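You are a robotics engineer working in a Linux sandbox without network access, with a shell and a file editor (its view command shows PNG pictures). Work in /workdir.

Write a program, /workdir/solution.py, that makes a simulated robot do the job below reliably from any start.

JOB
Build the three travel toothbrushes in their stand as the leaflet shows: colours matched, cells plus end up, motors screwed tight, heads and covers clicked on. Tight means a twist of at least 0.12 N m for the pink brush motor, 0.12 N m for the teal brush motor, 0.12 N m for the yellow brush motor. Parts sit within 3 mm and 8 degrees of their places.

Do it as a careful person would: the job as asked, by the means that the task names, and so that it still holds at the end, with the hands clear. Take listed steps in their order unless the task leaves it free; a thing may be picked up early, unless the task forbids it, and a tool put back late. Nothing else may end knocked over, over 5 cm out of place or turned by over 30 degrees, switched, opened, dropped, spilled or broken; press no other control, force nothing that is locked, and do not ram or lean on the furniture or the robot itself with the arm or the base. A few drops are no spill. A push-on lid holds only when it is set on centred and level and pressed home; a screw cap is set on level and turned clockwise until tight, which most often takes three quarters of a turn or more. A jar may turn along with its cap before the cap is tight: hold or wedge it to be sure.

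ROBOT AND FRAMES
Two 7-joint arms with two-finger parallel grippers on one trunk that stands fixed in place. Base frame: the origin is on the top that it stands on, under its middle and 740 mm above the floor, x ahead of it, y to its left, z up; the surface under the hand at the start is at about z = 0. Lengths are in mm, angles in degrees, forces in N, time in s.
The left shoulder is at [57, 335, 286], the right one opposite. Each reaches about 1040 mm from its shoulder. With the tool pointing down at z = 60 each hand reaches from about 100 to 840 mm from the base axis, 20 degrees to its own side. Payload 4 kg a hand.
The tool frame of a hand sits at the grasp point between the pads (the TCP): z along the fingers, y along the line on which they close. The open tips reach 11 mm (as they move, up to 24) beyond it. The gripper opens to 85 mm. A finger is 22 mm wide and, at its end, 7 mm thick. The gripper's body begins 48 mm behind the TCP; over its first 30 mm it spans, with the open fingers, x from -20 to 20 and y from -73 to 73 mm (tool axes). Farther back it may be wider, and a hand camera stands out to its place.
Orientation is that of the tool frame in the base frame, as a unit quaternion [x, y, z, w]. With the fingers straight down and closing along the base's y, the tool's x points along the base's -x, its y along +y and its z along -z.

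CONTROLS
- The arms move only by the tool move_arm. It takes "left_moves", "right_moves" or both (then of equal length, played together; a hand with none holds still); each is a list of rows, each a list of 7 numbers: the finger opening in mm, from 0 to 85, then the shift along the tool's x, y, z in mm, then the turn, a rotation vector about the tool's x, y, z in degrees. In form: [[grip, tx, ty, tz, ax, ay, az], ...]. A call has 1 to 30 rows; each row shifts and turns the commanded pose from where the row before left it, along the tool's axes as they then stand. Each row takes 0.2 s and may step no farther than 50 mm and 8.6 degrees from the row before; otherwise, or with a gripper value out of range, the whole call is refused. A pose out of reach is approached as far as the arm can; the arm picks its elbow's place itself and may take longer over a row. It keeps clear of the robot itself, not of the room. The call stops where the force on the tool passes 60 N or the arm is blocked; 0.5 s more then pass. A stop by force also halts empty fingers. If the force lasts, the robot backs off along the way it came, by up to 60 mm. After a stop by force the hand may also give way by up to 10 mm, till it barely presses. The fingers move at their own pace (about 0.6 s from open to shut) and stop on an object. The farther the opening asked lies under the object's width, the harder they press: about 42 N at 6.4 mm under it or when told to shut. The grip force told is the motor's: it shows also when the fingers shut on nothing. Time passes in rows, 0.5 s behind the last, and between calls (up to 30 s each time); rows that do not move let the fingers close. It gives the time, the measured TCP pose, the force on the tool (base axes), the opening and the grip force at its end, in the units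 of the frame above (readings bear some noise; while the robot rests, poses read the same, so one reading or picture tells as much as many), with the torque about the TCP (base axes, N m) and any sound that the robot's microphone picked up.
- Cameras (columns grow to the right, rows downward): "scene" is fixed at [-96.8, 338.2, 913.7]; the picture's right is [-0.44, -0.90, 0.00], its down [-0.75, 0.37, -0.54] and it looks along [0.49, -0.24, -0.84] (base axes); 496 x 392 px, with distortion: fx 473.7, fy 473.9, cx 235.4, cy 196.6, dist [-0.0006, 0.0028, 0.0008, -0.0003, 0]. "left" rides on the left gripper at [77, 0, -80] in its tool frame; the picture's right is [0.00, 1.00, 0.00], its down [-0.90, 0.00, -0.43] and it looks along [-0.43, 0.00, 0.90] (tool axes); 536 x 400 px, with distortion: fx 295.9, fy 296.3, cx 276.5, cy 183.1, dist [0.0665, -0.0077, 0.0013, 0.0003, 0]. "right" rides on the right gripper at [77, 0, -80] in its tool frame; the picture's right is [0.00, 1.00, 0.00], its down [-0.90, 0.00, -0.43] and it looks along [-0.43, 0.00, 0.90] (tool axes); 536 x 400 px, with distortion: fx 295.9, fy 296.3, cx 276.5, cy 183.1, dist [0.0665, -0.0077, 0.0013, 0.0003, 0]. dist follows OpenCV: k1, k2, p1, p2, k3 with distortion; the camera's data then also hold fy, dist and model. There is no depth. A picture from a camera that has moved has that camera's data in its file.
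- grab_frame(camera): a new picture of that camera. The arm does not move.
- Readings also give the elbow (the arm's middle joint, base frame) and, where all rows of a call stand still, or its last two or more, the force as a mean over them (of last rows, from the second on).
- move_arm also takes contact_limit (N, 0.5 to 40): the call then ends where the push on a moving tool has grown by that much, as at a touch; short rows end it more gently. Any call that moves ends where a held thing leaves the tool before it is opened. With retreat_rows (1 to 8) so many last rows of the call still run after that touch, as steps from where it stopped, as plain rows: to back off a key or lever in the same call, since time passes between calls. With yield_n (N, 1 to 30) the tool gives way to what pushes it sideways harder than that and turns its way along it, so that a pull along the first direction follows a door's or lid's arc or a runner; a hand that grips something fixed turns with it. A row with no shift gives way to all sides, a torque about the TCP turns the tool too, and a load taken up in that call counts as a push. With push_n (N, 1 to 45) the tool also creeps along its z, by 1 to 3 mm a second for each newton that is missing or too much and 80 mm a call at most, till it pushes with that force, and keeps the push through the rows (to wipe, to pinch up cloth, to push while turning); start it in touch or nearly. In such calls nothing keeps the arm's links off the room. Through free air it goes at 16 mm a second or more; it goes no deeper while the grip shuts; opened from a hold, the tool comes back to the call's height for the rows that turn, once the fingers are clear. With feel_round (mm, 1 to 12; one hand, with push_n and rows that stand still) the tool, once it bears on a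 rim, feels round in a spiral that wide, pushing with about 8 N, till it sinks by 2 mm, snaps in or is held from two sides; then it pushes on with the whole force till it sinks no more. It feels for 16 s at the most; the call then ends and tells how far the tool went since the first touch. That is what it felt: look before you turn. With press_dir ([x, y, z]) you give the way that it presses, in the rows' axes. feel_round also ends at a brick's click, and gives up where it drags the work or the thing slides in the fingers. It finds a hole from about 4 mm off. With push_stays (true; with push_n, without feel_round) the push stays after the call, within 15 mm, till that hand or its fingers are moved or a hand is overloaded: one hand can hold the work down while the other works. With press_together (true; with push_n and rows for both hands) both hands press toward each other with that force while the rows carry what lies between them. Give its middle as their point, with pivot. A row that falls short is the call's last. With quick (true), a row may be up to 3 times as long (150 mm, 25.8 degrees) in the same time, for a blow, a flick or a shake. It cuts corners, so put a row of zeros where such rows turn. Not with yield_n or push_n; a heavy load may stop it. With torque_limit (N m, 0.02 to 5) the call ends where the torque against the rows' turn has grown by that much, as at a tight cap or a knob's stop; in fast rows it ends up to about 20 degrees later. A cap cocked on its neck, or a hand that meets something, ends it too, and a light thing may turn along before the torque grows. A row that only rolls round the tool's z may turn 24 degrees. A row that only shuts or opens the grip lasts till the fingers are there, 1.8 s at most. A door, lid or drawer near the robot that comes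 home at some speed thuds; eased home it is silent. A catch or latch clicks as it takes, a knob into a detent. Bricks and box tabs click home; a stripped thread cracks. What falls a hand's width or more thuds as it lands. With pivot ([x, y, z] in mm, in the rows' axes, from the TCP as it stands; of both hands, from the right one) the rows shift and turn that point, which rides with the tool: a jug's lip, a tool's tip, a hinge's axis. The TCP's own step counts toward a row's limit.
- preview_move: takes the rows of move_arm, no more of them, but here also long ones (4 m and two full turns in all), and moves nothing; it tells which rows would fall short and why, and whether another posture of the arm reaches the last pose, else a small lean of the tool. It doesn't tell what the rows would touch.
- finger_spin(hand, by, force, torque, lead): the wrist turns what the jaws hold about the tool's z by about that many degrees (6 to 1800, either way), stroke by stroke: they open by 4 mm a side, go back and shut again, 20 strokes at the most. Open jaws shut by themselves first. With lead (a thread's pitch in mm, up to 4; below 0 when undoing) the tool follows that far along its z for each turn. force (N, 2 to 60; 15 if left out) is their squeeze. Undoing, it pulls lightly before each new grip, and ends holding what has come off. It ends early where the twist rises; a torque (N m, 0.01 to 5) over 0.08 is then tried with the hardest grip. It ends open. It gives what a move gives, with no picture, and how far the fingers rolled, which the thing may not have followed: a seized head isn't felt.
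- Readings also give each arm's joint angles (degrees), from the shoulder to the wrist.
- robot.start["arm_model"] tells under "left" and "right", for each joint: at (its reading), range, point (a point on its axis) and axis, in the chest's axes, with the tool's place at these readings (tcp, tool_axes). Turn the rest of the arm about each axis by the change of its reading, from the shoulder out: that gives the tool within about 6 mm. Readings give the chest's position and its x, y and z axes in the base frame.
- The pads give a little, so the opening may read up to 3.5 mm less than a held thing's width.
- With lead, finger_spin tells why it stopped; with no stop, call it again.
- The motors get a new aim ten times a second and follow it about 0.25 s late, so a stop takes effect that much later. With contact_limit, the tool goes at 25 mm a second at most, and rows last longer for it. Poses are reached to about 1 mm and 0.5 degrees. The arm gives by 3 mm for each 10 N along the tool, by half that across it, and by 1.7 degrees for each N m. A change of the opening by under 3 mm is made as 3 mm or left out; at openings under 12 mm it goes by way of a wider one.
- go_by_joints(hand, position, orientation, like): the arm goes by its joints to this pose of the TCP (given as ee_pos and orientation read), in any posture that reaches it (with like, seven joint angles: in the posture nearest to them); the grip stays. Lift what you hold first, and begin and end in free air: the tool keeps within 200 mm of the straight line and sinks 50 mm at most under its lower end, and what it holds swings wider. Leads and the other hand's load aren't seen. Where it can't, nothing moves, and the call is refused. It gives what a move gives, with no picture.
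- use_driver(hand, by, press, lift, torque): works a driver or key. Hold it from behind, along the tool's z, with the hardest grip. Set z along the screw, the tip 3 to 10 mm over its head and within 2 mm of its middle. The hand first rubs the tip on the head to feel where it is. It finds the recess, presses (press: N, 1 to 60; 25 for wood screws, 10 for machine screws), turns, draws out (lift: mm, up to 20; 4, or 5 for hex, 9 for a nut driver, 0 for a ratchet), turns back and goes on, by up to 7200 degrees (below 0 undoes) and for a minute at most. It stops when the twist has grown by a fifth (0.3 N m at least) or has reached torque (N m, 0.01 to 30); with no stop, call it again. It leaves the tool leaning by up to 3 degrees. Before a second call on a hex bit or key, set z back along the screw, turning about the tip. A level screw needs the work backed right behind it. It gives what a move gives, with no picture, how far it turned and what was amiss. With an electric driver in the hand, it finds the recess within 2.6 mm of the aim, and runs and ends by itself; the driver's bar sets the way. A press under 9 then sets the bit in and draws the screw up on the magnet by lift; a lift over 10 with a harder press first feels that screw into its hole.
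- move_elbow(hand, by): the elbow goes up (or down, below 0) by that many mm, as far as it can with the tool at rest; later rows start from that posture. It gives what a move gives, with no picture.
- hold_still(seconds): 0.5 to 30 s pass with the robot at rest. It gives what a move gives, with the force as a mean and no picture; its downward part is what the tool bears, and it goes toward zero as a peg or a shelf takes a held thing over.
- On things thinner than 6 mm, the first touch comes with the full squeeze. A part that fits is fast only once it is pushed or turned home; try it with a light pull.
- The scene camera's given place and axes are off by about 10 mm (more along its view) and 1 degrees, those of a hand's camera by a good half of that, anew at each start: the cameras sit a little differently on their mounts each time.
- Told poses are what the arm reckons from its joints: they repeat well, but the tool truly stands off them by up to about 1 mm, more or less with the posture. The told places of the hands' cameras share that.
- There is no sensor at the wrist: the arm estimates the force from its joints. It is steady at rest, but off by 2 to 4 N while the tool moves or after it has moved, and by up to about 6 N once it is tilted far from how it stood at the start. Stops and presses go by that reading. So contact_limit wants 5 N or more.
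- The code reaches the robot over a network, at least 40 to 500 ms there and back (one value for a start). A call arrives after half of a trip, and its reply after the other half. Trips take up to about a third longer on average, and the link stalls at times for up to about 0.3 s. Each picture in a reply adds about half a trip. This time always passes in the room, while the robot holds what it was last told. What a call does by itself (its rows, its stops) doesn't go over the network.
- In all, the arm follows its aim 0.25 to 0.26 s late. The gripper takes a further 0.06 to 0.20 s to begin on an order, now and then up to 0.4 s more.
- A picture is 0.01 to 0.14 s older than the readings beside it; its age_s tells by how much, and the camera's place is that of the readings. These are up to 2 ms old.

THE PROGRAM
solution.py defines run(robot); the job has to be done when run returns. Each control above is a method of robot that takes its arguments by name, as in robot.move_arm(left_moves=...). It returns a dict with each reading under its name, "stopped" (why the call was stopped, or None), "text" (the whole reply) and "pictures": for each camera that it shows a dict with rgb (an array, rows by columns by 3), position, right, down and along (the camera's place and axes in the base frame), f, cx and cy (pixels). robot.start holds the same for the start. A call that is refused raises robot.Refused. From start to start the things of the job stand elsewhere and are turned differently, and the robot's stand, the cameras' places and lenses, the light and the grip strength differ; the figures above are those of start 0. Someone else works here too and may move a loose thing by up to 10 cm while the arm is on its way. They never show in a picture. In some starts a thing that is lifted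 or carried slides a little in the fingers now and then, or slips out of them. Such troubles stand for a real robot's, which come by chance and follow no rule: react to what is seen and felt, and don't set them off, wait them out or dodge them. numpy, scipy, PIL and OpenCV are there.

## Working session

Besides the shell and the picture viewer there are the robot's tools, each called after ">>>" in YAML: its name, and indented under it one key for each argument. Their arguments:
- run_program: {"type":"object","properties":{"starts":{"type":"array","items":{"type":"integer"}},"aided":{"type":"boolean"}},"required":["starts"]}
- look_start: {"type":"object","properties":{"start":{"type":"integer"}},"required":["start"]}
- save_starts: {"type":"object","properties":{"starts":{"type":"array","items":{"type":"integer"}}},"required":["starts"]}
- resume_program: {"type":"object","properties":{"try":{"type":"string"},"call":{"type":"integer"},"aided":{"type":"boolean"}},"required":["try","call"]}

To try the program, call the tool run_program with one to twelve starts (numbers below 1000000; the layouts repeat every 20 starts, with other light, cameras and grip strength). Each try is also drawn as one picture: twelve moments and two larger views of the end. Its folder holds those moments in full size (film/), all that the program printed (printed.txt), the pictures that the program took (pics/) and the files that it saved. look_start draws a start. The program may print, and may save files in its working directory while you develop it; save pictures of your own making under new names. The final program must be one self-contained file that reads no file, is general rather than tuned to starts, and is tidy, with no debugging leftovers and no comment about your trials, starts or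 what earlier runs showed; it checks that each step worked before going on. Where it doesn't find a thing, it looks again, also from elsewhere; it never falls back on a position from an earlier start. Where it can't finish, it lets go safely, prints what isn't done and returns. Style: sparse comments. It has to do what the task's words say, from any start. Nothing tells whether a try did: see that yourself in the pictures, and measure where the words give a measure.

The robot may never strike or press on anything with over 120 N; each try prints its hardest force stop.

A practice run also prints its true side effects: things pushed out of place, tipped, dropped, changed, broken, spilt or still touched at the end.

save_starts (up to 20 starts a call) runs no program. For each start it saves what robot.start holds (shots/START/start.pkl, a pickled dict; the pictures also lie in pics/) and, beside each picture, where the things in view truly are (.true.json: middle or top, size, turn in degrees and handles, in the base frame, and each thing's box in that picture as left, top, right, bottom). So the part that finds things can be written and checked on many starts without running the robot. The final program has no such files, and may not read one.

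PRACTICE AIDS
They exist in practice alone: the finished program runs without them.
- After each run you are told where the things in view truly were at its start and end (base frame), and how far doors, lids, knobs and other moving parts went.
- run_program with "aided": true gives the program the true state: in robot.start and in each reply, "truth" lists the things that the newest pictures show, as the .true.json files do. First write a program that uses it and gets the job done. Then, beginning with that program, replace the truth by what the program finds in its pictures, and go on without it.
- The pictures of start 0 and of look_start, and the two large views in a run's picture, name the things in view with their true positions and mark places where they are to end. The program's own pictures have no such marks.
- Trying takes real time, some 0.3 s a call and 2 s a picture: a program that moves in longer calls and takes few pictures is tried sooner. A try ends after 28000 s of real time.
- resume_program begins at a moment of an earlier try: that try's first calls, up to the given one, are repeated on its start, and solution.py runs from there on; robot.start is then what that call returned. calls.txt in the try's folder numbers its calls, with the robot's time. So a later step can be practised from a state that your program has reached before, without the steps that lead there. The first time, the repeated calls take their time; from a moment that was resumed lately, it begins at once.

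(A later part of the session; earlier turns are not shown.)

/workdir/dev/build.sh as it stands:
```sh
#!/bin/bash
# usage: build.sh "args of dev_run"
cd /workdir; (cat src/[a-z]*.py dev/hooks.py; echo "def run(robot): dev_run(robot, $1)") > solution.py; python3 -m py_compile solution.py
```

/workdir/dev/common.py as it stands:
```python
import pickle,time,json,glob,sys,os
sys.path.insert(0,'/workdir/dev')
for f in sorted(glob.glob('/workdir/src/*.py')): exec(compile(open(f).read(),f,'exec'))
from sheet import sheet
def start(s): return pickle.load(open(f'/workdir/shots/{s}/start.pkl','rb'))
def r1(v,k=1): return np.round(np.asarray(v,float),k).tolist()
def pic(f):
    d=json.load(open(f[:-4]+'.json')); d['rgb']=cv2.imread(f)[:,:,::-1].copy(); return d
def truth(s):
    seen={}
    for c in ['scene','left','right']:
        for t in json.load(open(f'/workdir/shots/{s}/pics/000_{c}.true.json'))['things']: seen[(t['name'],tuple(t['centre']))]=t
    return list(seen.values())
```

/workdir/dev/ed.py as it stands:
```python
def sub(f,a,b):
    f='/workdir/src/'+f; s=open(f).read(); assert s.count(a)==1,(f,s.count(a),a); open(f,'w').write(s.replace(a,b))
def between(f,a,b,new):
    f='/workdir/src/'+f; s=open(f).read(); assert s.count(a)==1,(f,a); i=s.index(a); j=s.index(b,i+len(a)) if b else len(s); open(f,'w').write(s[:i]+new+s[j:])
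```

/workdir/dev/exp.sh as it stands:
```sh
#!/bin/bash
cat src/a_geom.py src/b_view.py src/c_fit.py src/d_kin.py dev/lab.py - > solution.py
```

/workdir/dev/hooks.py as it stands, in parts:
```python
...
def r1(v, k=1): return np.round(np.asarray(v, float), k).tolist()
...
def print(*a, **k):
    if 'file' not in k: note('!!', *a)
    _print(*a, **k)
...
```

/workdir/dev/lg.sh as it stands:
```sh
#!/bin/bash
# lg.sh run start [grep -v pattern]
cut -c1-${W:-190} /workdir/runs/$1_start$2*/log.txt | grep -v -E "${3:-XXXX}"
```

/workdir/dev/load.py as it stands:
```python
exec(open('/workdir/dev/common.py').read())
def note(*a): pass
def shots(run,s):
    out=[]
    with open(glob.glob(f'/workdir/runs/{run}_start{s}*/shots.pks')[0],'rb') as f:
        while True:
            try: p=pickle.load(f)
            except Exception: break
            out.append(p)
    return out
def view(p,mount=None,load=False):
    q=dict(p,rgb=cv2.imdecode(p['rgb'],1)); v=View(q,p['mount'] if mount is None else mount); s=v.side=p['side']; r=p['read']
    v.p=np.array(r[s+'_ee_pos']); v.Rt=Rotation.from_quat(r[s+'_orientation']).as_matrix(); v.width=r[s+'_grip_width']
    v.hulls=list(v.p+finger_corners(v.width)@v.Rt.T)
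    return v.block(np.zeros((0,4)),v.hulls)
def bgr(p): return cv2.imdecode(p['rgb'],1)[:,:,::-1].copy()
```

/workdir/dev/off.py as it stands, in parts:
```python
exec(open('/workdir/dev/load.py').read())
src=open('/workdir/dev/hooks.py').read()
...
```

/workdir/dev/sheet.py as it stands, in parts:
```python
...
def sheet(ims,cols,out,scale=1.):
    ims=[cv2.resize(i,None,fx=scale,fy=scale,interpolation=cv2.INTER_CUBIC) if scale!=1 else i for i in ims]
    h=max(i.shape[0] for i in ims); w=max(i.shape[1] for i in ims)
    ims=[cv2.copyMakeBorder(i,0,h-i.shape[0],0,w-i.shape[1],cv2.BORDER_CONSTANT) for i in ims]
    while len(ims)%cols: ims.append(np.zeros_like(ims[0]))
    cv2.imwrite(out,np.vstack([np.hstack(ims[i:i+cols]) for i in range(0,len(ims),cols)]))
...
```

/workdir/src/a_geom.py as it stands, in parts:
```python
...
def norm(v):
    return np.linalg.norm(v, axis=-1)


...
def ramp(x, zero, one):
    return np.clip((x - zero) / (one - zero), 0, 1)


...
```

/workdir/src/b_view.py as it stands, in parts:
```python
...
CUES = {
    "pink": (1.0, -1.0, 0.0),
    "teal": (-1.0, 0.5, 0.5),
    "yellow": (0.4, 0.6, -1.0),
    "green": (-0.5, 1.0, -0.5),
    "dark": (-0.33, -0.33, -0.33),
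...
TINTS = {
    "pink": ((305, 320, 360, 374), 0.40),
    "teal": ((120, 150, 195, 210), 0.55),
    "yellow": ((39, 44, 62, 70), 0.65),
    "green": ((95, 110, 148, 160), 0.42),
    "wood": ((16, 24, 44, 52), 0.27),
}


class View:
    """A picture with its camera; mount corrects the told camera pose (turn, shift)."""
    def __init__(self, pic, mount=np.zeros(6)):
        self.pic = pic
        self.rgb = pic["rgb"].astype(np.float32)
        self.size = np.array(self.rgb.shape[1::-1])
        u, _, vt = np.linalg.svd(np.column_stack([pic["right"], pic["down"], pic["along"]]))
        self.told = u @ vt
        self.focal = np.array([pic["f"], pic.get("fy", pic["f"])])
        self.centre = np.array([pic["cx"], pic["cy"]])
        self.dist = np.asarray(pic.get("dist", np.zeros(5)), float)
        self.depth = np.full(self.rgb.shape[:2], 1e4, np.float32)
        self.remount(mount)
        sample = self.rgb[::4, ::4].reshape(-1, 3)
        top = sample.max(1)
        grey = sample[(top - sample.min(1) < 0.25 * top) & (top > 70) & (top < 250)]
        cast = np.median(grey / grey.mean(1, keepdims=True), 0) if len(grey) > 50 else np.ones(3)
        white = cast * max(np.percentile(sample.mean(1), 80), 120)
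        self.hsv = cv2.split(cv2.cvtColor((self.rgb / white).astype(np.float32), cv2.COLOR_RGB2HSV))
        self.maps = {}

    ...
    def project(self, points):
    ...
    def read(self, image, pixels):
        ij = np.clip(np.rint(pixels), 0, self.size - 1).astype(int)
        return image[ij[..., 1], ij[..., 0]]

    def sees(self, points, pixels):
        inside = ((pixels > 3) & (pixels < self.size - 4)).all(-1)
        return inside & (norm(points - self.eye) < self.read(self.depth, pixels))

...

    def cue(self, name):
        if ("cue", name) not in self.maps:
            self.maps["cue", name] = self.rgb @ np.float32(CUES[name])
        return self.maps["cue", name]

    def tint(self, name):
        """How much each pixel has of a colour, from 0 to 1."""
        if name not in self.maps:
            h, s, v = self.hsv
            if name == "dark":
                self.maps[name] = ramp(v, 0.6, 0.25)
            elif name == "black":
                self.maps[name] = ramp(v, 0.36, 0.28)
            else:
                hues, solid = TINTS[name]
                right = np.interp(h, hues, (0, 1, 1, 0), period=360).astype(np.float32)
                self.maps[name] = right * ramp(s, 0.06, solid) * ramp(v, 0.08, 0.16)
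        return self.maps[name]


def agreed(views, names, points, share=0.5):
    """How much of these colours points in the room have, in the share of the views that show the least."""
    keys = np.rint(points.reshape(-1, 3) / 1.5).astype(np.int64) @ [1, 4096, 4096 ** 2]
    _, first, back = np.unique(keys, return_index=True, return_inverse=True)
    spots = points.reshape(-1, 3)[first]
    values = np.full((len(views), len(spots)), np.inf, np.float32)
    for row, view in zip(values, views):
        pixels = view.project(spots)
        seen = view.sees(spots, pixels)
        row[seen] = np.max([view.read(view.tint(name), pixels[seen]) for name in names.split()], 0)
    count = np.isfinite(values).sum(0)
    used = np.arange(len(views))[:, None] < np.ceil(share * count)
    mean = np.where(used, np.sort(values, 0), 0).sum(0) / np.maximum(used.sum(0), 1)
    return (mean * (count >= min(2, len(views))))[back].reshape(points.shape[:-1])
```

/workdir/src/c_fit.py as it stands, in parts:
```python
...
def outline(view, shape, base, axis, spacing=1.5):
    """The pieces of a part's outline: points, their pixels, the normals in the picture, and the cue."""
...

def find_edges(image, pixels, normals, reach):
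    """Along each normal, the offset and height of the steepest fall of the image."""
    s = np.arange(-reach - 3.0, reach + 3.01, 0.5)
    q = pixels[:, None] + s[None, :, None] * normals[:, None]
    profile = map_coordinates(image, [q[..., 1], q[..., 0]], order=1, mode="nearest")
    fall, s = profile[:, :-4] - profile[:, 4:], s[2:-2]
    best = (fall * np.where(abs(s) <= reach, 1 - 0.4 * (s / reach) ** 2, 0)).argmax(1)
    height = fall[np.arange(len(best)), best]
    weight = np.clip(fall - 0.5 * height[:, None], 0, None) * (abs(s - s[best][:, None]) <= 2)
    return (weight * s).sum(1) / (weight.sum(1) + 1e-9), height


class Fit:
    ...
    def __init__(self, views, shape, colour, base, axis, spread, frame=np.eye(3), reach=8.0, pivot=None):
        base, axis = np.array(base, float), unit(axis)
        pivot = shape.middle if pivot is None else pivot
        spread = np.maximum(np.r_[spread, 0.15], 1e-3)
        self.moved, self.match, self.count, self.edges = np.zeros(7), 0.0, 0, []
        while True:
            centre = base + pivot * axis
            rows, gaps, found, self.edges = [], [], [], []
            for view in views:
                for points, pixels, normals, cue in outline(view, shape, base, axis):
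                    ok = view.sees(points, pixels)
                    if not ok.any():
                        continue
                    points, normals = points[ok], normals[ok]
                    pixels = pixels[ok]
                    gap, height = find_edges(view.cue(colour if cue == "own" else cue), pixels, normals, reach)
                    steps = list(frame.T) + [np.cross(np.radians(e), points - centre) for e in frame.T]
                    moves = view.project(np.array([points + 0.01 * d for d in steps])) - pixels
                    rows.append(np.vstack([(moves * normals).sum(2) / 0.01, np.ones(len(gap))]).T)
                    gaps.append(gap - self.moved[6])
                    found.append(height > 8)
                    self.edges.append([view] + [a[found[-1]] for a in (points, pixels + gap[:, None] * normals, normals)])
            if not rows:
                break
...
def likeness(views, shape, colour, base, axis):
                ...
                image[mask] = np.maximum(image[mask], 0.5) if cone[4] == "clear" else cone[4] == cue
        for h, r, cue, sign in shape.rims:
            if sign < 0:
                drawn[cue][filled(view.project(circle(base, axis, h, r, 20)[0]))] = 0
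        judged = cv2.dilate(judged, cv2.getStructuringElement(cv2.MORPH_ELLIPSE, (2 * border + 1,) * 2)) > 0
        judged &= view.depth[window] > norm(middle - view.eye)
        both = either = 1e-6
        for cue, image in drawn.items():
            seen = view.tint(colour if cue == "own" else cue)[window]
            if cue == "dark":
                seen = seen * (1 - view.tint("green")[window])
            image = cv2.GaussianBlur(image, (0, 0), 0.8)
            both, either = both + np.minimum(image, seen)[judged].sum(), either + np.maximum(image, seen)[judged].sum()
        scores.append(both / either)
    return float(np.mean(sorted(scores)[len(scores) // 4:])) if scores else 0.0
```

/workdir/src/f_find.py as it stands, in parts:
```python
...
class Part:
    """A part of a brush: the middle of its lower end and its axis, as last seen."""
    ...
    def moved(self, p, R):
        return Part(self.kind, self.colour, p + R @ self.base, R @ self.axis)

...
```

```bash
cd /workdir && cat > /tmp/e6.py <<'EOF'
exec(open('/workdir/dev/ed.py').read())
sub('b_view.py','''        self.rgb = pic["rgb"].astype(np.float32)
''','''        self.rgb = np.asarray(pic["rgb"])
''')
sub('b_view.py','''sample = self.rgb[::4, ::4].reshape(-1, 3)''','''sample = self.rgb[::4, ::4].reshape(-1, 3).astype(float)''')
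sub('b_view.py','''        if ("cue", name) not in self.maps:
            self.maps["cue", name] = self.rgb @ np.float32(CUES[name])
        return self.maps["cue", name]
''','''        return cv2.transform(np.float32(self.rgb), np.float32([CUES[name]]))
''')
between('b_view.py','''            if name == "dark":
                self.maps''','''        return self.maps[name]''','''            if name in SHADES:
                amount = ramp(v, *SHADES[name])
            else:
                hues, solid = TINTS[name]
                amount = np.interp(h, hues, (0, 1, 1, 0), period=360) * ramp(s, 0.06, solid) * ramp(v, 0.08, 0.16)
            self.maps[name] = amount.astype(np.float16)
''')
sub('b_view.py','''    "wood": ((16, 24, 44, 52), 0.27),
}
''','''    "wood": ((16, 24, 44, 52), 0.27),
}
# The brightness at which a shade begins, and at which it is full.
SHADES = {"dark": (0.6, 0.25), "black": (0.36, 0.28)}
''')
between('b_view.py','''    spots = points.reshape(-1, 3)[first]''',None,'''    means = []
    for spots in np.array_split(points.reshape(-1, 3)[first], len(first) // 50000 + 1):
        values = np.full((len(views), len(spots)), np.inf, np.float32)
        for row, view in zip(values, views):
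            pixels = view.project(spots)
            seen = view.sees(spots, pixels)
            row[seen] = np.max([view.read(view.tint(name), pixels[seen]) for name in names.split()], 0)
        count = np.isfinite(values).sum(0)
        used = np.arange(len(views))[:, None] < np.ceil(share * count)
        mean = np.where(used, np.sort(values, 0), 0).sum(0) / np.maximum(used.sum(0), 1)
        means.append(mean * (count >= min(2, len(views))))
    return np.concatenate(means)[back].reshape(points.shape[:-1])
''')
sub('c_fit.py','''            for view in views:
                for points, pixels, normals, cue in outline(view, shape, base, axis):''','''            for view in views:
                for points, pixels, normals, cue in outline(view, shape, base, axis):''')
sub('c_fit.py','''def find_edges(image, pixels, normals, reach):
    """Along each normal, the offset and height of the steepest fall of the image."""
    s = np.arange(-reach - 3.0, reach + 3.01, 0.5)
    q = pixels[:, None] + s[None, :, None] * normals[:, None]
    profile = map_coordinates(image, [q[..., 1], q[..., 0]], order=1, mode="nearest")
''','''def find_edges(view, cue, pixels, normals, reach):
    """Along each normal, the offset and height of the cue's steepest fall."""
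    s = np.arange(-reach - 3.0, reach + 3.01, 0.5)
    q = pixels[:, None] + s[None, :, None] * normals[:, None]
    profile = sum(weight * map_coordinates(view.rgb[..., k], [q[..., 1], q[..., 0]], float, order=1, mode="nearest")
                  for k, weight in enumerate(CUES[cue]))
''')
sub('c_fit.py','find_edges(view.cue(colour if cue == "own" else cue), pixels','find_edges(view, colour if cue == "own" else cue, pixels')
between('b_view.py','''    def cue(self, name):''','''    def tint(''','')
sub('c_fit.py','''seen = view.tint(colour if cue == "own" else cue)[window]''','''seen = np.float32(view.tint(colour if cue == "own" else cue)[window])''')
EOF
python3 /tmp/e6.py; python3 /tmp/t8.py | sed -e 's/np.float64//g' | cut -c1-700; dev/build.sh ""
```

```text
6 True 14 26
18 [('yellow handle', (0.96), 1), ('pink motor', (0.94), 0), ('yellow motor', (0.93), -1), ('pink handle', (0.92), 0), ('teal handle', (0.89), 1), ('pink cover', (0.89), 1), ('teal motor', (0.86), 1), ('cell', (0.85), 1), ('ring', (0.83), 1), ('ring', (0.82), 1), ('yellow head', (0.8), -1), ('ring', (0.8), 1), ('cell', (0.78), 1), ('cell', (0.78), 1), ('yellow cover', (0.76), -1), ('pink head', (0.67), 1), ('teal cover', (0.66), 2), ('teal head', (0.64), 1)] 18 355
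8 True 14 26
18 [('yellow handle', (0.91), 1), ('yellow motor', (0.91), -1), ('cell', (0.87), 1), ('pink handle', (0.85), 1), ('cell', (0.84), 2), ('cell', (0.84), 2), ('pink motor', (0.82), 1), ('teal motor', (0.81), 1), ('pink cover', (0.81), 1), ('teal handle', (0.8), 1), ('ring', (0.79), 2), ('pink head', (0.77), 2), ('ring', (0.76), 1), ('yellow head', (0.76), -1), ('ring', (0.74), 2), ('teal cover', (0.66), 1), ('teal head', (0.63), 1), ('yellow cover', (0.55), -1)] 20 363
1 True 14 26
18 [('pink handle', (0.88), 1), ('pink motor', (0.87), 1), ('teal handle', (0.87), 0), ('yellow handle', (0.85), 1), ('pink cover', (0.84), 1), ('cell', (0.82), 0), ('yellow motor', (0.8), -1), ('cell', (0.79), 1), ('yellow head', (0.77), -1), ('teal head', (0.76), 2), ('ring', (0.76), 2), ('teal motor', (0.75), 2), ('cell', (0.75), 1), ('pink head', (0.74), 2), ('teal cover', (0.73), 2), ('ring', (0.73), 1), ('yellow cover', (0.72), -1), ('ring', (0.71), 2)] 19 393
```

>>> run_program:
  starts: [3,9,10,11,12,13,14,15]
  aided: true

```text
start 3: the program ran to its end; ended at 1808 s after 976 calls; force stops 0; side effects: tb head yellow is still touched; picture: runs/024_start3/film.png
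truly, at the start (base frame, mm): stone toothbrush stand middle [365.0, -114.0, 12.0], turned 0.0 degrees; pink brush handle middle [-46.0, -131.0, 29.0], turned 94.0 degrees; battery cell middle [128.0, 167.0, 25.0], turned 80.0 degrees; black seal ring middle [94.0, -98.0, 19.0], turned 1.0 degrees; teal brush handle middle [413.0, 113.0, 29.0], turned -8.0 degrees; battery cell middle [172.0, -38.0, 33.0], turned 159.0 degrees; black seal ring middle [152.0, -97.0, 19.0], turned 1.0 degrees; yellow brush handle middle [525.0, -192.0, 29.0], turned -78.0 degrees; battery cell middle [371.0, 46.0, 25.0], turned 142.0 degrees; black seal ring middle [210.0, -95.0, 19.0], turned 1.0 degrees; pink brush motor middle [594.0, -109.0, 13.0], turned 168.0 degrees; pink brush head middle [646.0, -26.0, 42.0], turned 1.0 degrees; pink brush cover middle [649.0, -113.0, 13.0], turned 49.0 degrees; teal brush motor middle [795.0, 81.0, 13.0], turned -161.0 degrees; teal brush head middle [704.0, -25.0, 42.0], turned 1.0 degrees; teal brush cover middle [646.0, -209.0, 13.0], turned 16.0 degrees
truly, at the end (base frame, mm): stone toothbrush stand middle [367.0, -114.0, 12.0], turned 0.0 degrees; pink brush handle middle [296.0, -113.0, 33.0], turned 170.0 degrees; battery cell middle [437.0, -115.0, 33.0], turned 21.0 degrees; black seal ring middle [438.0, -114.0, 50.0], turned 68.0 degrees; teal brush handle middle [367.0, -113.0, 33.0], turned -50.0 degrees; battery cell middle [297.0, -113.0, 33.0], turned 169.0 degrees; black seal ring middle [296.0, -113.0, 50.0], turned 32.0 degrees; yellow brush handle middle [437.0, -114.0, 33.0], turned -69.0 degrees; black seal ring middle [368.0, -113.0, 50.0], turned 21.0 degrees; pink brush motor middle [296.0, -113.0, 83.0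], turned 8.0 degrees; pink brush head middle [296.0, -113.0, 134.0], turned 16.0 degrees; pink brush cover middle [443.0, -275.0, 13.0], turned -120.0 degrees; teal brush motor middle [367.0, -113.0, 83.0], turned 29.0 degrees; teal brush head middle [367.0, -113.0, 134.0], turned 15.0 degrees; teal brush cover middle [646.0, -209.0, 13.0], turned 16.0 degrees; yellow brush motor middle [437.0, -114.0, 83.0], turned -46.0 degrees
pink brush, motor: the pink motor isn't between the fingers
yellow brush, head: the yellow head has slid in the fingers
yellow brush, head: there is no place to put the yellow head down
yellow brush, head: there is no place to put the yellow head down
yellow brush, head: there is no place to put the yellow head down
yellow brush, head: there is no place to put the yellow head down
yellow brush, head: there is no place to put the yellow head down
Traceback (most recent call last):
  File "solution.py", line 1937, in dev_run
    job.build(kind, brush); job.checkpoint()
    ~~~~~~~~~^^^^^^^^^^^^^
  File "solution.py", line 1838, in build
    raise Trouble(f"the {kind} of the {brush.name} isn't in place")
<run_path>.Trouble: the head of the yellow brush isn't in place

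The right arm stays where it is: there is no place to put the yellow head down

start 9: the program ran to its end; ended at 2633 s after 1486 calls; force stops 0; side effects: none; picture: runs/024_start9/film.png
truly, at the start (base frame, mm): stone toothbrush stand middle [405.0, 32.0, 12.0], turned 177.0 degrees; pink brush handle middle [444.0, -78.0, 29.0], turned -132.0 degrees; battery cell middle [810.0, 3.0, 25.0], turned -30.0 degrees; black seal ring middle [704.0, -20.0, 19.0], turned -178.0 degrees; teal brush handle middle [652.0, 301.0, 29.0], turned 152.0 degrees; battery cell middle [639.0, 151.0, 25.0], turned 5.0 degrees; black seal ring middle [646.0, -22.0, 19.0], turned -178.0 degrees; yellow brush handle middle [582.0, 116.0, 29.0], turned -141.0 degrees; battery cell middle [518.0, 130.0, 25.0], turned -95.0 degrees; black seal ring middle [588.0, -24.0, 19.0], turned -178.0 degrees; pink brush motor middle [336.0, 182.0, 13.0], turned -102.0 degrees; pink brush head middle [173.0, -17.0, 42.0], turned 170.0 degrees; pink brush cover middle [55.0, -102.0, 13.0], turned 156.0 degrees; teal brush motor middle [181.0, 190.0, 13.0], turned 158.0 degrees; teal brush head middle [116.0, -7.0, 42.0], turned 170.0 degrees; teal brush cover middle [174.0, 71.0, 13.0], turned 42.0 degrees
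truly, at the end (base frame, mm): stone toothbrush stand middle [405.0, 31.0, 12.0], turned 177.0 degrees; pink brush handle middle [475.0, 28.0, 33.0], turned -98.0 degrees; teal brush handle middle [405.0, 31.0, 33.0], turned 121.0 degrees; black seal ring middle [405.0, 31.0, 50.0], turned 180.0 degrees; yellow brush handle middle [335.0, 35.0, 33.0], turned 146.0 degrees; black seal ring middle [475.0, 28.0, 50.0], turned -158.0 degrees; pink brush motor middle [475.0, 28.0, 83.0], turned 59.0 degrees; pink brush head middle [475.0, 28.0, 134.0], turned -160.0 degrees; pink brush cover middle [475.0, 28.0, 134.0], turned 50.0 degrees; teal brush motor middle [405.0, 31.0, 83.0], turned 66.0 degrees; teal brush head middle [405.0, 31.0, 134.0], turned -148.0 degrees; teal brush cover middle [405.0, 31.0, 134.0], turned 90.0 degrees; yellow brush motor middle [335.0, 35.0, 83.0], turned -120.0 degrees; yellow brush head middle [335.0, 35.0, 134.0], turned -178.0 degrees; yellow brush cover middle [201.0, -70.0, 21.0], turned -11.0 degrees
yellow brush, cover: no cover for the yellow brush is to be seen
yellow brush, cover: no cover for the yellow brush is to be seen
yellow brush, cover: no cover for the yellow brush is to be seen
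yellow brush, cover: no cover for the yellow brush is to be seen
yellow brush, cover: no cover for the yellow brush is to be seen
yellow brush, cover: no cover for the yellow brush is to be seen
Traceback (most recent call last):
  File "solution.py", line 1937, in dev_run
    job.build(kind, brush); job.checkpoint()
    ~~~~~~~~~^^^^^^^^^^^^^
  File "solution.py", line 1838, in build
    raise Trouble(f"the {kind} of the {brush.name} isn't in place")
<run_path>.Trouble: the cover of the yellow brush isn't in place

start 10: the program ran to its end; ended at 1127 s after 678 calls; force stops 0; side effects: none; picture: runs/024_start10/film.png
truly, at the start (base frame, mm): stone toothbrush stand middle [237.0, 5.0, 12.0], turned -102.0 degrees; pink brush handle middle [313.0, 382.0, 29.0], turned -130.0 degrees; battery cell middle [188.0, 323.0, 25.0], turned -78.0 degrees; black seal ring middle [334.0, 268.0, 19.0], turned -90.0 degrees; teal brush handle middle [475.0, 129.0, 29.0], turned -178.0 degrees; battery cell middle [280.0, 219.0, 25.0], turned 159.0 degrees; black seal ring middle [334.0, 210.0, 19.0], turned -90.0 degrees; yellow brush handle middle [483.0, -37.0, 29.0], turned 1.0 degrees; battery cell middle [370.0, 11.0, 25.0], turned -14.0 degrees; black seal ring middle [334.0, 152.0, 19.0], turned -90.0 degrees; pink brush motor middle [188.0, -356.0, 13.0], turned 80.0 degrees; pink brush head middle [315.0, -306.0, 42.0], turned -91.0 degrees; pink brush cover middle [433.0, -151.0, 13.0], turned -87.0 degrees; teal brush motor middle [406.0, -52.0, 13.0], turned 131.0 degrees; teal brush head middle [313.0, -364.0, 42.0], turned -91.0 degrees; teal brush cover middle [57.0, -128.0, 13.0], turned -174.0 degrees
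truly, at the end (base frame, mm): stone toothbrush stand middle [237.0, 5.0, 12.0], turned -102.0 degrees; pink brush handle middle [252.0, 73.0, 33.0], turned -146.0 degrees; battery cell middle [252.0, 73.0, 33.0], turned -87.0 degrees; black seal ring middle [223.0, -64.0, 50.0], turned -135.0 degrees; teal brush handle middle [237.0, 5.0, 33.0], turned 110.0 degrees; battery cell middle [224.0, -63.0, 33.0], turned 139.0 degrees; black seal ring middle [348.0, 113.0, 2.0], turned -101.0 degrees; yellow brush handle middle [223.0, -63.0, 33.0], turned -27.0 degrees; battery cell middle [236.0, 5.0, 33.0], turned -24.0 degrees; black seal ring middle [237.0, 5.0, 50.0], turned -90.0 degrees; pink brush motor middle [188.0, -356.0, 13.0], turned 80.0 degrees; pink brush head middle [315.0, -306.0, 42.0], turned -91.0 degrees; pink brush cover middle [433.0, -151.0, 13.0], turned -87.0 degrees; teal brush motor middle [406.0, -52.0, 13.0], turned 131.0 degrees; teal brush head middle [313.0, -364.0, 42.0], turned -91.0 degrees; teal brush cover middle [57.0, -128.0, 13.0], turned -174.0 degrees
yellow brush, cell: the cell has slid in the fingers
yellow brush, ring: the part slipped out of the fingers
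pink brush, ring: the fingers missed the ring
pink brush, ring: the fingers missed the ring
pink brush, ring: the fingers missed the ring
pink brush, ring: the fingers missed the ring
pink brush, ring: the fingers missed the ring
pink brush, ring: the fingers missed the ring
Traceback (most recent call last):
  File "solution.py", line 1937, in dev_run
    job.build(kind, brush); job.checkpoint()
    ~~~~~~~~~^^^^^^^^^^^^^
  File "solution.py", line 1838, in build
    raise Trouble(f"the {kind} of the {brush.name} isn't in place")
<run_path>.Trouble: the ring of the pink brush isn't in place

start 11: the program ran to its end; ended at 1975 s after 1107 calls; force stops 0; side effects: none; picture: runs/024_start11/film.png
truly, at the start (base frame, mm): stone toothbrush stand middle [434.0, 26.0, 12.0], turned -92.0 degrees; pink brush handle middle [657.0, 263.0, 29.0], turned 52.0 degrees; battery cell middle [768.0, -8.0, 33.0], turned -133.0 degrees; black seal ring middle [725.0, 16.0, 19.0], turned -145.0 degrees; teal brush handle middle [544.0, 33.0, 29.0], turned 110.0 degrees; battery cell middle [669.0, 98.0, 25.0], turned -37.0 degrees; black seal ring middle [678.0, -17.0, 19.0], turned -145.0 degrees; yellow brush handle middle [750.0, 98.0, 29.0], turned 146.0 degrees; battery cell middle [503.0, -34.0, 25.0], turned 44.0 degrees; black seal ring middle [630.0, -51.0, 19.0], turned -145.0 degrees; pink brush motor middle [317.0, -12.0, 13.0], turned -110.0 degrees; pink brush head middle [160.0, 16.0, 42.0], turned -180.0 degrees; pink brush cover middle [15.0, 124.0, 13.0], turned 10.0 degrees; teal brush motor middle [305.0, -106.0, 13.0], turned -83.0 degrees; teal brush head middle [102.0, 16.0, 42.0], turned -180.0 degrees; teal brush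 cover middle [5.0, -153.0, 13.0], turned 169.0 degrees
truly, at the end (base frame, mm): stone toothbrush stand middle [435.0, 25.0, 12.0], turned -92.0 degrees; pink brush handle middle [438.0, 95.0, 33.0], turned 40.0 degrees; black seal ring middle [439.0, 94.0, 50.0], turned -175.0 degrees; teal brush handle middle [435.0, 26.0, 33.0], turned 103.0 degrees; black seal ring middle [433.0, -45.0, 50.0], turned -143.0 degrees; yellow brush handle middle [433.0, -45.0, 33.0], turned 76.0 degrees; black seal ring middle [434.0, 26.0, 50.0], turned -123.0 degrees; pink brush motor middle [438.0, 95.0, 83.0], turned 60.0 degrees; pink brush head middle [439.0, 95.0, 134.0], turned -113.0 degrees; pink brush cover middle [15.0, 124.0, 13.0], turned 10.0 degrees; teal brush motor middle [435.0, 26.0, 83.0], turned -46.0 degrees; teal brush head middle [435.0, 26.0, 134.0], turned -140.0 degrees; teal brush cover middle [5.0, -153.0, 13.0], turned 169.0 degrees; yellow brush motor middle [433.0, -45.0, 83.0], turned -115.0 degrees; yellow brush head middle [433.0, -45.0, 134.0], turned -119.0 degrees; yellow brush cover middle [193.0, -144.0, 13.0], turned -95.0 degrees
teal brush, motor: the part slipped out of the fingers
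teal brush, cover: the left arm finds no clear way
teal brush, cover: the left arm finds no clear way
teal brush, cover: the left arm finds no clear way
teal brush, cover: the left arm finds no clear way
teal brush, cover: the left arm finds no clear way
teal brush, cover: the left arm finds no clear way
Traceback (most recent call last):
  File "solution.py", line 1937, in dev_run
    job.build(kind, brush); job.checkpoint()
    ~~~~~~~~~^^^^^^^^^^^^^
  File "solution.py", line 1838, in build
    raise Trouble(f"the {kind} of the {brush.name} isn't in place")
<run_path>.Trouble: the cover of the teal brush isn't in place

start 12: the program ran to its end; ended at 2266 s after 1300 calls; force stops 0; side effects: none; picture: runs/024_start12/film.png
truly, at the start (base frame, mm): stone toothbrush stand middle [423.0, -6.0, 12.0], turned -16.0 degrees; pink brush handle middle [434.0, 131.0, 29.0], turned 75.0 degrees; battery cell middle [688.0, 94.0, 25.0], turned 65.0 degrees; black seal ring middle [725.0, 32.0, 19.0], turned -178.0 degrees; teal brush handle middle [831.0, 14.0, 29.0], turned 143.0 degrees; battery cell middle [596.0, -104.0, 25.0], turned 118.0 degrees; black seal ring middle [667.0, 30.0, 19.0], turned -178.0 degrees; yellow brush handle middle [448.0, -123.0, 29.0], turned 54.0 degrees; battery cell middle [580.0, 103.0, 25.0], turned -44.0 degrees; black seal ring middle [609.0, 28.0, 19.0], turned -178.0 degrees; pink brush motor middle [214.0, 103.0, 13.0], turned 92.0 degrees; pink brush head middle [180.0, 5.0, 42.0], turned -178.0 degrees; pink brush cover middle [331.0, 224.0, 13.0], turned -82.0 degrees; teal brush motor middle [365.0, 114.0, 13.0], turned -155.0 degrees; teal brush head middle [122.0, 4.0, 42.0], turned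 -178.0 degrees; teal brush cover middle [79.0, -129.0, 13.0], turned -5.0 degrees
truly, at the end (base frame, mm): stone toothbrush stand middle [425.0, -8.0, 12.0], turned -16.0 degrees; pink brush handle middle [358.0, 12.0, 33.0], turned 69.0 degrees; black seal ring middle [358.0, 12.0, 50.0], turned -146.0 degrees; teal brush handle middle [426.0, -8.0, 33.0], turned 21.0 degrees; black seal ring middle [493.0, -28.0, 50.0], turned 160.0 degrees; yellow brush handle middle [493.0, -27.0, 33.0], turned 61.0 degrees; black seal ring middle [426.0, -9.0, 50.0], turned 176.0 degrees; pink brush motor middle [358.0, 12.0, 83.0], turned -114.0 degrees; pink brush head middle [358.0, 12.0, 134.0], turned -165.0 degrees; pink brush cover middle [358.0, 12.0, 134.0], turned 127.0 degrees; teal brush motor middle [426.0, -8.0, 83.0], turned -128.0 degrees; teal brush head middle [426.0, -8.0, 134.0], turned -133.0 degrees; teal brush cover middle [426.0, -8.0, 134.0], turned -121.0 degrees; yellow brush motor middle [493.0, -27.0, 83.0], turned 65.0 degrees; yellow brush head middle [493.0, -27.0, 134.0], turned -133.0 degrees; yellow brush cover middle [493.0, -27.0, 134.0], turned 57.0 degrees
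pink brush, cover: the part slipped out of the fingers
DONE

start 13: the program ran to its end; ended at 2422 s after 1446 calls; force stops 0; side effects: none; picture: runs/024_start13/film.png
truly, at the start (base frame, mm): stone toothbrush stand middle [401.0, 24.0, 12.0], turned -100.0 degrees; pink brush handle middle [224.0, -2.0, 29.0], turned 83.0 degrees; battery cell middle [61.0, -120.0, 25.0], turned -59.0 degrees; black seal ring middle [173.0, 61.0, 19.0], turned 1.0 degrees; teal brush handle middle [258.0, -68.0, 29.0], turned 133.0 degrees; battery cell middle [161.0, 13.0, 25.0], turned 180.0 degrees; black seal ring middle [231.0, 62.0, 19.0], turned 1.0 degrees; yellow brush handle middle [287.0, -139.0, 29.0], turned -27.0 degrees; battery cell middle [309.0, 7.0, 25.0], turned 112.0 degrees; black seal ring middle [289.0, 62.0, 19.0], turned 1.0 degrees; pink brush motor middle [535.0, -83.0, 13.0], turned 77.0 degrees; pink brush head middle [667.0, 63.0, 42.0], turned 15.0 degrees; pink brush cover middle [406.0, -284.0, 13.0], turned -12.0 degrees; teal brush motor middle [524.0, 42.0, 13.0], turned -69.0 degrees; teal brush head middle [723.0, 79.0, 42.0], turned 15.0 degrees; teal brush cover middle [635.0, -87.0, 13.0], turned 67.0 degrees
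truly, at the end (base frame, mm): stone toothbrush stand middle [401.0, 24.0, 12.0], turned -100.0 degrees; pink brush handle middle [414.0, 93.0, 33.0], turned 112.0 degrees; black seal ring middle [414.0, 93.0, 50.0], turned 1.0 degrees; teal brush handle middle [401.0, 24.0, 33.0], turned 164.0 degrees; black seal ring middle [389.0, -46.0, 50.0], turned -6.0 degrees; yellow brush handle middle [389.0, -45.0, 33.0], turned -8.0 degrees; black seal ring middle [401.0, 24.0, 50.0], turned 2.0 degrees; pink brush motor middle [414.0, 93.0, 83.0], turned 155.0 degrees; pink brush head middle [413.0, 93.0, 134.0], turned -160.0 degrees; pink brush cover middle [414.0, 93.0, 134.0], turned 20.0 degrees; teal brush motor middle [401.0, 24.0, 83.0], turned 67.0 degrees; teal brush head middle [401.0, 24.0, 134.0], turned 16.0 degrees; teal brush cover middle [401.0, 24.0, 134.0], turned 180.0 degrees; yellow brush motor middle [389.0, -45.0, 83.0], turned -38.0 degrees; yellow brush head middle [389.0, -45.0, 134.0], turned 15.0 degrees; yellow brush cover middle [389.0, -45.0, 134.0], turned -138.0 degrees
teal brush, cell: the part slipped out of the fingers
teal brush, motor: the teal motor isn't between the fingers
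pink brush, head: the part slipped out of the fingers
DONE

start 14: the program ran to its end; ended at 2061 s after 1317 calls; force stops 0; side effects: none; picture: runs/024_start14/film.png
truly, at the start (base frame, mm): stone toothbrush stand middle [436.0, 61.0, 12.0], turned -169.0 degrees; pink brush handle middle [769.0, 98.0, 29.0], turned -166.0 degrees; battery cell middle [601.0, 186.0, 25.0], turned -158.0 degrees; black seal ring middle [738.0, 36.0, 19.0], turned -176.0 degrees; teal brush handle middle [507.0, 170.0, 29.0], turned -65.0 degrees; battery cell middle [659.0, -38.0, 33.0], turned -1.0 degrees; black seal ring middle [680.0, 32.0, 19.0], turned -176.0 degrees; yellow brush handle middle [546.0, -25.0, 29.0], turned -95.0 degrees; battery cell middle [464.0, -45.0, 25.0], turned 173.0 degrees; black seal ring middle [623.0, 28.0, 19.0], turned -176.0 degrees; pink brush motor middle [310.0, -116.0, 13.0], turned -55.0 degrees; pink brush head middle [220.0, 23.0, 42.0], turned -177.0 degrees; pink brush cover middle [121.0, 170.0, 13.0], turned 147.0 degrees; teal brush motor middle [402.0, -45.0, 13.0], turned 158.0 degrees; teal brush head middle [162.0, 19.0, 42.0], turned -177.0 degrees; teal brush cover middle [48.0, -129.0, 13.0], turned -29.0 degrees
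truly, at the end (base frame, mm): stone toothbrush stand middle [437.0, 60.0, 12.0], turned -169.0 degrees; pink brush handle middle [505.0, 73.0, 33.0], turned -159.0 degrees; black seal ring middle [505.0, 74.0, 50.0], turned 160.0 degrees; teal brush handle middle [437.0, 60.0, 33.0], turned -71.0 degrees; black seal ring middle [368.0, 46.0, 50.0], turned 175.0 degrees; yellow brush handle middle [368.0, 47.0, 33.0], turned -91.0 degrees; black seal ring middle [438.0, 60.0, 50.0], turned -168.0 degrees; pink brush motor middle [505.0, 73.0, 83.0], turned 60.0 degrees; pink brush head middle [505.0, 74.0, 134.0], turned -152.0 degrees; pink brush cover middle [505.0, 73.0, 134.0], turned -49.0 degrees; teal brush motor middle [437.0, 60.0, 83.0], turned -118.0 degrees; teal brush head middle [437.0, 60.0, 134.0], turned -163.0 degrees; teal brush cover middle [437.0, 60.0, 134.0], turned 88.0 degrees; yellow brush motor middle [368.0, 47.0, 83.0], turned -103.0 degrees; yellow brush head middle [368.0, 47.0, 134.0], turned -146.0 degrees; yellow brush cover middle [368.0, 47.0, 134.0], turned 150.0 degrees
teal brush, cover: it isn't on the brush
teal brush, cover: it isn't on the brush
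teal brush, cover: no cover for the teal brush is to be seen
DONE

start 15: the program ran to its end; ended at 824 s after 549 calls; force stops 0; side effects: none; picture: runs/024_start15/film.png
truly, at the start (base frame, mm): stone toothbrush stand middle [251.0, 229.0, 12.0], turned -15.0 degrees; pink brush handle middle [325.0, 125.0, 29.0], turned -177.0 degrees; battery cell middle [164.0, 544.0, 25.0], turned -11.0 degrees; black seal ring middle [425.0, 450.0, 19.0], turned -97.0 degrees; teal brush handle middle [190.0, 326.0, 29.0], turned 55.0 degrees; battery cell middle [458.0, 405.0, 33.0], turned 157.0 degrees; black seal ring middle [417.0, 393.0, 19.0], turned -97.0 degrees; yellow brush handle middle [360.0, 522.0, 29.0], turned -109.0 degrees; battery cell middle [278.0, 93.0, 25.0], turned -86.0 degrees; black seal ring middle [410.0, 335.0, 19.0], turned -97.0 degrees; pink brush motor middle [385.0, 38.0, 13.0], turned 114.0 degrees; pink brush head middle [254.0, -127.0, 42.0], turned -92.0 degrees; teal brush head middle [253.0, -185.0, 42.0], turned -92.0 degrees; teal brush cover middle [478.0, 176.0, 13.0], turned 61.0 degrees; yellow brush motor middle [297.0, 26.0, 13.0], turned 164.0 degrees; yellow brush head middle [256.0, -69.0, 42.0], turned -92.0 degrees
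truly, at the end (base frame, mm): stone toothbrush stand middle [251.0, 229.0, 12.0], turned -15.0 degrees; pink brush handle middle [183.0, 246.0, 33.0], turned -88.0 degrees; battery cell middle [182.0, 247.0, 33.0], turned -57.0 degrees; black seal ring middle [183.0, 246.0, 50.0], turned -98.0 degrees; teal brush handle middle [251.0, 228.0, 33.0], turned 40.0 degrees; battery cell middle [318.0, 212.0, 33.0], turned 131.0 degrees; black seal ring middle [318.0, 211.0, 50.0], turned -142.0 degrees; yellow brush handle middle [318.0, 212.0, 33.0], turned -92.0 degrees; black seal ring middle [250.0, 228.0, 50.0], turned -128.0 degrees; pink brush motor middle [385.0, 38.0, 13.0], turned 114.0 degrees; pink brush head middle [254.0, -127.0, 42.0], turned -92.0 degrees; pink brush cover middle [116.0, 41.0, 13.0], turned 169.0 degrees; teal brush motor middle [251.0, 228.0, 87.0], turned -90.0 degrees; teal brush head middle [253.0, -185.0, 42.0], turned -92.0 degrees; teal brush cover middle [478.0, 176.0, 13.0], turned 61.0 degrees; yellow brush motor middle [297.0, 26.0, 13.0], turned 164.0 degrees
teal brush, motor: the hand can't get over the teal brush
teal brush, motor: the hand can't get over the teal brush
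teal brush, motor: the hand can't get over the teal brush
teal brush, motor: the hand can't get over the teal brush
teal brush, motor: the hand can't get over the teal brush
teal brush, motor: the hand can't get over the teal brush
Traceback (most recent call last):
  File "solution.py", line 1937, in dev_run
    job.build(kind, brush); job.checkpoint()
    ~~~~~~~~~^^^^^^^^^^^^^
  File "solution.py", line 1838, in build
    raise Trouble(f"the {kind} of the {brush.name} isn't in place")
<run_path>.Trouble: the motor of the teal brush isn't in place
```

```bash
cd /workdir && grep -h memory runs/024*/log.txt | awk '{printf "%s ",$3}'; echo; grep -h "leant\|REFUSED" runs/024*/log.txt | cut -c1-200 | head; echo; grep "   load" runs/024*/log.txt | sed -e 's/runs.024_start//' -e 's/.log.txt//' | awk '{for(i=1;i<=NF;i++) if($i=="across"){a=$(i+1)}; if (a>1.6) print}' | cut -c1-200; W=220 dev/lg.sh 024 3 'felt|push|stroke' | awk '/== head yellow/{f=1} f' | head -14;  W=220 dev/lg.sh 024 10 'felt|push|stroke' | awk '/== cell yellow/{f=1} f' | head -64
```

```text
351 351 350 351 350 349 351 349 
[261|26|103] REFUSED go_by_joints it found no way there; nothing moved
[1451|99|869] REFUSED go_by_joints it found no way there; nothing moved
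[631|49|339] REFUSED go_by_joints it found no way there; nothing moved

10:[518|46|293]    load [3.0, 0.1, 6.6, -0.2, 4.0, 0.0, -0.1] across 6.1 match 0.72 0.73 86 width 14.0
12:[1677|89|967]    load [1.5, 0.2, -5.2, -0.2, 4.9, 0.1, 0.1] across 2.2 match 0.59 0.7 61 width 11.9
3:[1719|90|923]    load [1.2, -0.1, -4.2, -0.1, 4.9, -0.0, 0.1] across 1.8 match 0.73 0.72 53 width 12.5
3:[1798|94|970]    load [-2.6, -0.6, -7.1, -0.2, -3.5, -0.0, 0.1] across 6.6 match 0.3 0.53 49 width 12.5
9:[1708|93|995]    load [-0.3, 0.0, 3.8, 0.3, -1.6, -0.0, -0.1] across 2.1 match 0.1 0.37 57 width 12.6
[1749|90|942] == head yellow brush
[1749|91|942]   plan yellow head right 0.7 True
[1768|92|950]    refind yellow head [589.2, -26.6, 28.4] [0.01, 0.0, 1.0] 1.0 0.58
[1779|93|956]    at grasp [0.6, 0.4, -0.1] 0.68 0.37 lean -0.4
[1781|93|957]    width 12.5 31.5
[1794|94|967]    measure yellow brush [437.4, -114.6, 115.4] [0.5, -0.6] 0.85 291
[1798|94|970]    load [-2.6, -0.6, -7.1, -0.2, -3.5, -0.0, 0.1] across 6.6 match 0.3 0.53 49 width 12.5
[1798|94|970] !! yellow brush, head: the yellow head has slid in the fingers
[1798|94|970] 
[1799|95|971] !! yellow brush, head: there is no place to put the yellow head down
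[1799|95|971] 
[1801|95|972] !! yellow brush, head: there is no place to put the yellow head down
[1801|95|972] 
[1802|95|973] !! yellow brush, head: there is no place to put the yellow head down
[465|41|262] == cell yellow brush
[465|43|262]   plan cell left 0.7 True
[485|44|270]    refind cell [279.3, 218.6, 24.4] [-0.0, -0.01, 1.0] 0.91 0.86
[494|45|277]    at grasp [-0.2, -0.0, 0.0] 0.88 0.88 lean 14.9
[496|45|278]    width 14.0 27.0
[516|46|290]    measure yellow brush [223.2, -63.2, 61.5] [-0.0, -0.1] 0.98 240
[518|46|293]    load [3.0, 0.1, 6.6, -0.2, 4.0, 0.0, -0.1] across 6.1 match 0.72 0.73 86 width 14.0
[518|46|293] !! yellow brush, cell: the cell has slid in the fingers
[518|46|293] 
[520|46|295]    set down 0.3 [446.3, 40.1, 65.8]
[541|47|307]    measure yellow brush [223.2, -63.2, 61.8] [-0.2, 0.1] 0.95 240
[541|47|307]    cell [0.0, 0.0] 0
[541|47|307]    TRUE [('handle', [-0.3, 0.2], 4.0, 0, -26.0)]
[541|48|307]   plan cell left 0.2 True
[558|49|315]    refind cell [436.5, 39.7, 25.2] [0.0, -0.01, 1.0] 0.93 0.83
[564|50|319]    at grasp [0.0, -0.3, 0.0] 0.94 0.88 lean -0.5
[566|50|320]    width 14.0 26.6
[586|51|332]    measure yellow brush [223.3, -63.4, 61.9] [-0.1, -0.1] 1.0 240
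[591|51|336]    load [-0.3, 0.1, 0.7, 0.1, 0.2, 0.0, -0.0] across 0.1 match 0.77 0.8 84 width 14.0
[594|51|339]    TRUE load off (tool) [-0.1, 0.3, 0.4] tilt 0 vs 0.2
[594|51|339]    TRUE [('cell', [-0.2, 0.5], 67.0, 0, 139.0), ('handle', [-0.3, 0.3], 4.0, 0, -26.0)]
[598|51|340]    insert cell (0, 0) height 28.1 [1.9, 0.7, -1.2]
[611|52|349]    measure yellow brush [223.1, -63.3, 61.8] [-0.2, -0.3] 0.94 240
[611|52|349]    cell [0.45, 1.06] 0
[611|52|349]    TRUE [('cell', [0.8, 0.2], 8.0, 0, 139.0), ('handle', [-0.2, 0.2], 4.0, 0, -27.0)]
[611|52|349] checkpoint 349
[611|52|349] == cell pink brush
[611|53|349]   plan cell left 1.7 True
[624|54|357]    refind cell [187.8, 323.2, 25.0] [0.01, -0.0, 1.0] 0.94 0.9
[634|54|364]    at grasp [0.1, -0.4, 0.0] 0.92 0.85 lean 29.3
[636|54|365]    width 14.0 26.6
[653|55|376]    measure pink brush [251.1, 73.2, 61.8] [-0.4, -1.2] 1.0 239
[658|56|380]    load [-0.2, -0.2, -0.1, -0.0, -0.3, 0.0, 0.0] across 0.3 match 0.72 0.73 90 width 14.0
[660|56|382]    TRUE load off (tool) [0.3, 0.6, 0.0] tilt 2 vs 1.2
[660|56|382]    TRUE [('handle', [-0.3, -0.8], 4.0, 0, -146.0), ('cell', [0.2, -0.6], 67.0, 2, -78.0)]
[664|56|383]    insert cell (0, 0) height 33.4 [1.4, -0.6, -0.6]
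[675|56|392]    measure pink brush [251.4, 73.2, 61.8] [0.1, -1.2] 0.94 241
[675|56|392]    cell [1.05, 0.45] 0
[675|56|392]    TRUE [('handle', [0.7, -0.8], 4.0, 0, -146.0), ('cell', [0.7, -0.8], 8.0, 0, -87.0)]
[675|56|392] checkpoint 392
[675|56|392] == ring teal brush
[675|58|392]   plan ring left 1.6 True
[690|58|399]    refind ring [333.7, 152.2, 18.3] [0.01, 0.01, 1.0] 0.94 0.69
[699|59|406]    at grasp [-0.2, -0.1, 0.2] 0.5 0.43 lean 0.7
[701|59|407]    width 26.8 17.5
[712|60|416]    measure teal brush [236.4, 4.7, 61.8] [-1.3, -0.6] 0.9 239
[715|60|419]    load [0.4, 0.2, -0.2, 0.0, -0.4, 0.0, -0.1] across 0.3 match 0.65 0.69 101 width 26.8
[717|60|421]    TRUE load off (tool) [-0.2, 0.4, -1.3] tilt 2 vs 1.5
[717|60|421]    TRUE [('handle', [-0.0, -0.0], 4.0, 0, 110.0), ('cell', [-1.0, -0.0], 8.0, 0, -24.0), ('ring', [-0.2, 0.4], 67.0, 2, -90.0)]
[720|60|422]    insert ring (0, 0) height 47.5 [2.3, -0.4, -0.1]
[733|61|432]    measure teal brush [236.8, 5.0, 61.7] [-1.3, -0.5] 0.79 253
[733|61|432]    gauge ring 47.5 0.99 84
[733|61|432]    TRUE [('handle', [-0.5, -0.3], 4.0, 0, 110.0), ('cell', [-1.5, -0.3], 8.0, 0, -24.0), ('ring', [-0.1, -0.1], 48.0, 0, -90.0)]
[733|61|432] checkpoint 432
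[733|61|432] == ring yellow brush
[733|63|432]   plan ring left 1.9 True
[744|63|438]    refind ring [333.9, 209.7, 18.6] [0.02, 0.01, 1.0] 0.87 0.68
[754|64|445]    at grasp [-0.2, 0.0, 0.3] 0.57 0.48 lean 0.8
[756|64|446]    width 26.8 17.9
[762|65|450] call go_by_joints ['heard: thud', 'stopped (left hand): the held thing left the tool; the commanded pose is now the measured one']
[762|65|450] !! yellow brush, ring: the part slipped out of the fingers
[762|65|450] 
[773|65|458]    measure yellow brush [223.1, -63.7, 61.6] [-0.6, -0.3] 0.94 254
[773|65|458]    gauge ring 48.5 0.35 85
```

```bash
cd /workdir && W=200 dev/lg.sh 024 10 'felt|push|stroke|TRUE|measure|gauge' | awk '/== ring pink/{f=1} f' | head -16; cat > /tmp/v2.py <<'EOF'
exec(open('/workdir/dev/load.py').read())
ims=[]
def show(run,s,cond,scale=1):
    for p in shots(run,s):
        if cond(p):
            im=bgr(p); cv2.putText(im,f"{s}:{p['n']} {p['stack'][0]}",(5,20),0,.6,(0,0,255),2); ims.append(im)
            r=p['read']; side=p['side']
            if p['load']:
                v=view(p); held=Part(*p['load']).moved(v.p,v.Rt); c=held.base+held.shape.length/2*held.axis
                print(s,p['n'],[(t['name'],r1((t['centre']-c)@v.Rt),t['tilt']) for t in p['truth'] if norm(t['centre']-c)<30])
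show('024',3,lambda p:p['n'] in (957,958,970)and p['load'])
show('024',10,lambda p:p['n'] in (278,279,293) and p['load'])
k=[p for p in shots('024',10) if p['step']==('ring','pink') and p['stack'][0]=='pick'][:2]
show('024',10,lambda p:p['n'] in [q['n'] for q in k])
sheet(ims,3,'/workdir/view/a.png',1.1)
EOF
python3 /tmp/v2.py
```

```text
[830|69|501] == ring pink brush
[912|80|545] search: boards 2 missing [] weak []
[912|81|545]   plan ring right 2.4 True
[937|82|552]    refind ring [348.4, 109.9, 1.9] [0.01, -0.0, 1.0] 0.9 0.7
[947|82|559]    at grasp [0.0, -0.6, -0.1] 0.47 0.46 lean 29.9
[948|82|560]    width 23.7 0.1
[948|82|560] !! pink brush, ring: the fingers missed the ring
[948|82|560] 
[960|83|569]   plan ring right 2.2 True
[970|83|576]    refind ring [348.7, 110.1, 1.6] [0.03, -0.0, 1.0] 0.89 0.71
[980|84|583]    at grasp [-0.0, -0.5, -0.2] 0.54 0.46 lean 29.9
[982|84|584]    width 23.7 0.1
[982|84|584] !! pink brush, ring: the fingers missed the ring
[982|84|584] 
[994|85|593]   plan ring right 2.2 True
[1005|85|600]    refind ring [348.5, 110.0, 1.4] [0.04, 0.0, 1.0] 0.9 0.68
3 958 []
3 970 []
10 279 [('battery cell', [0.8, 0.3, -0.4], 1)]
10 293 [('battery cell', [2.5, 0.1, 9.7], 0)]
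```

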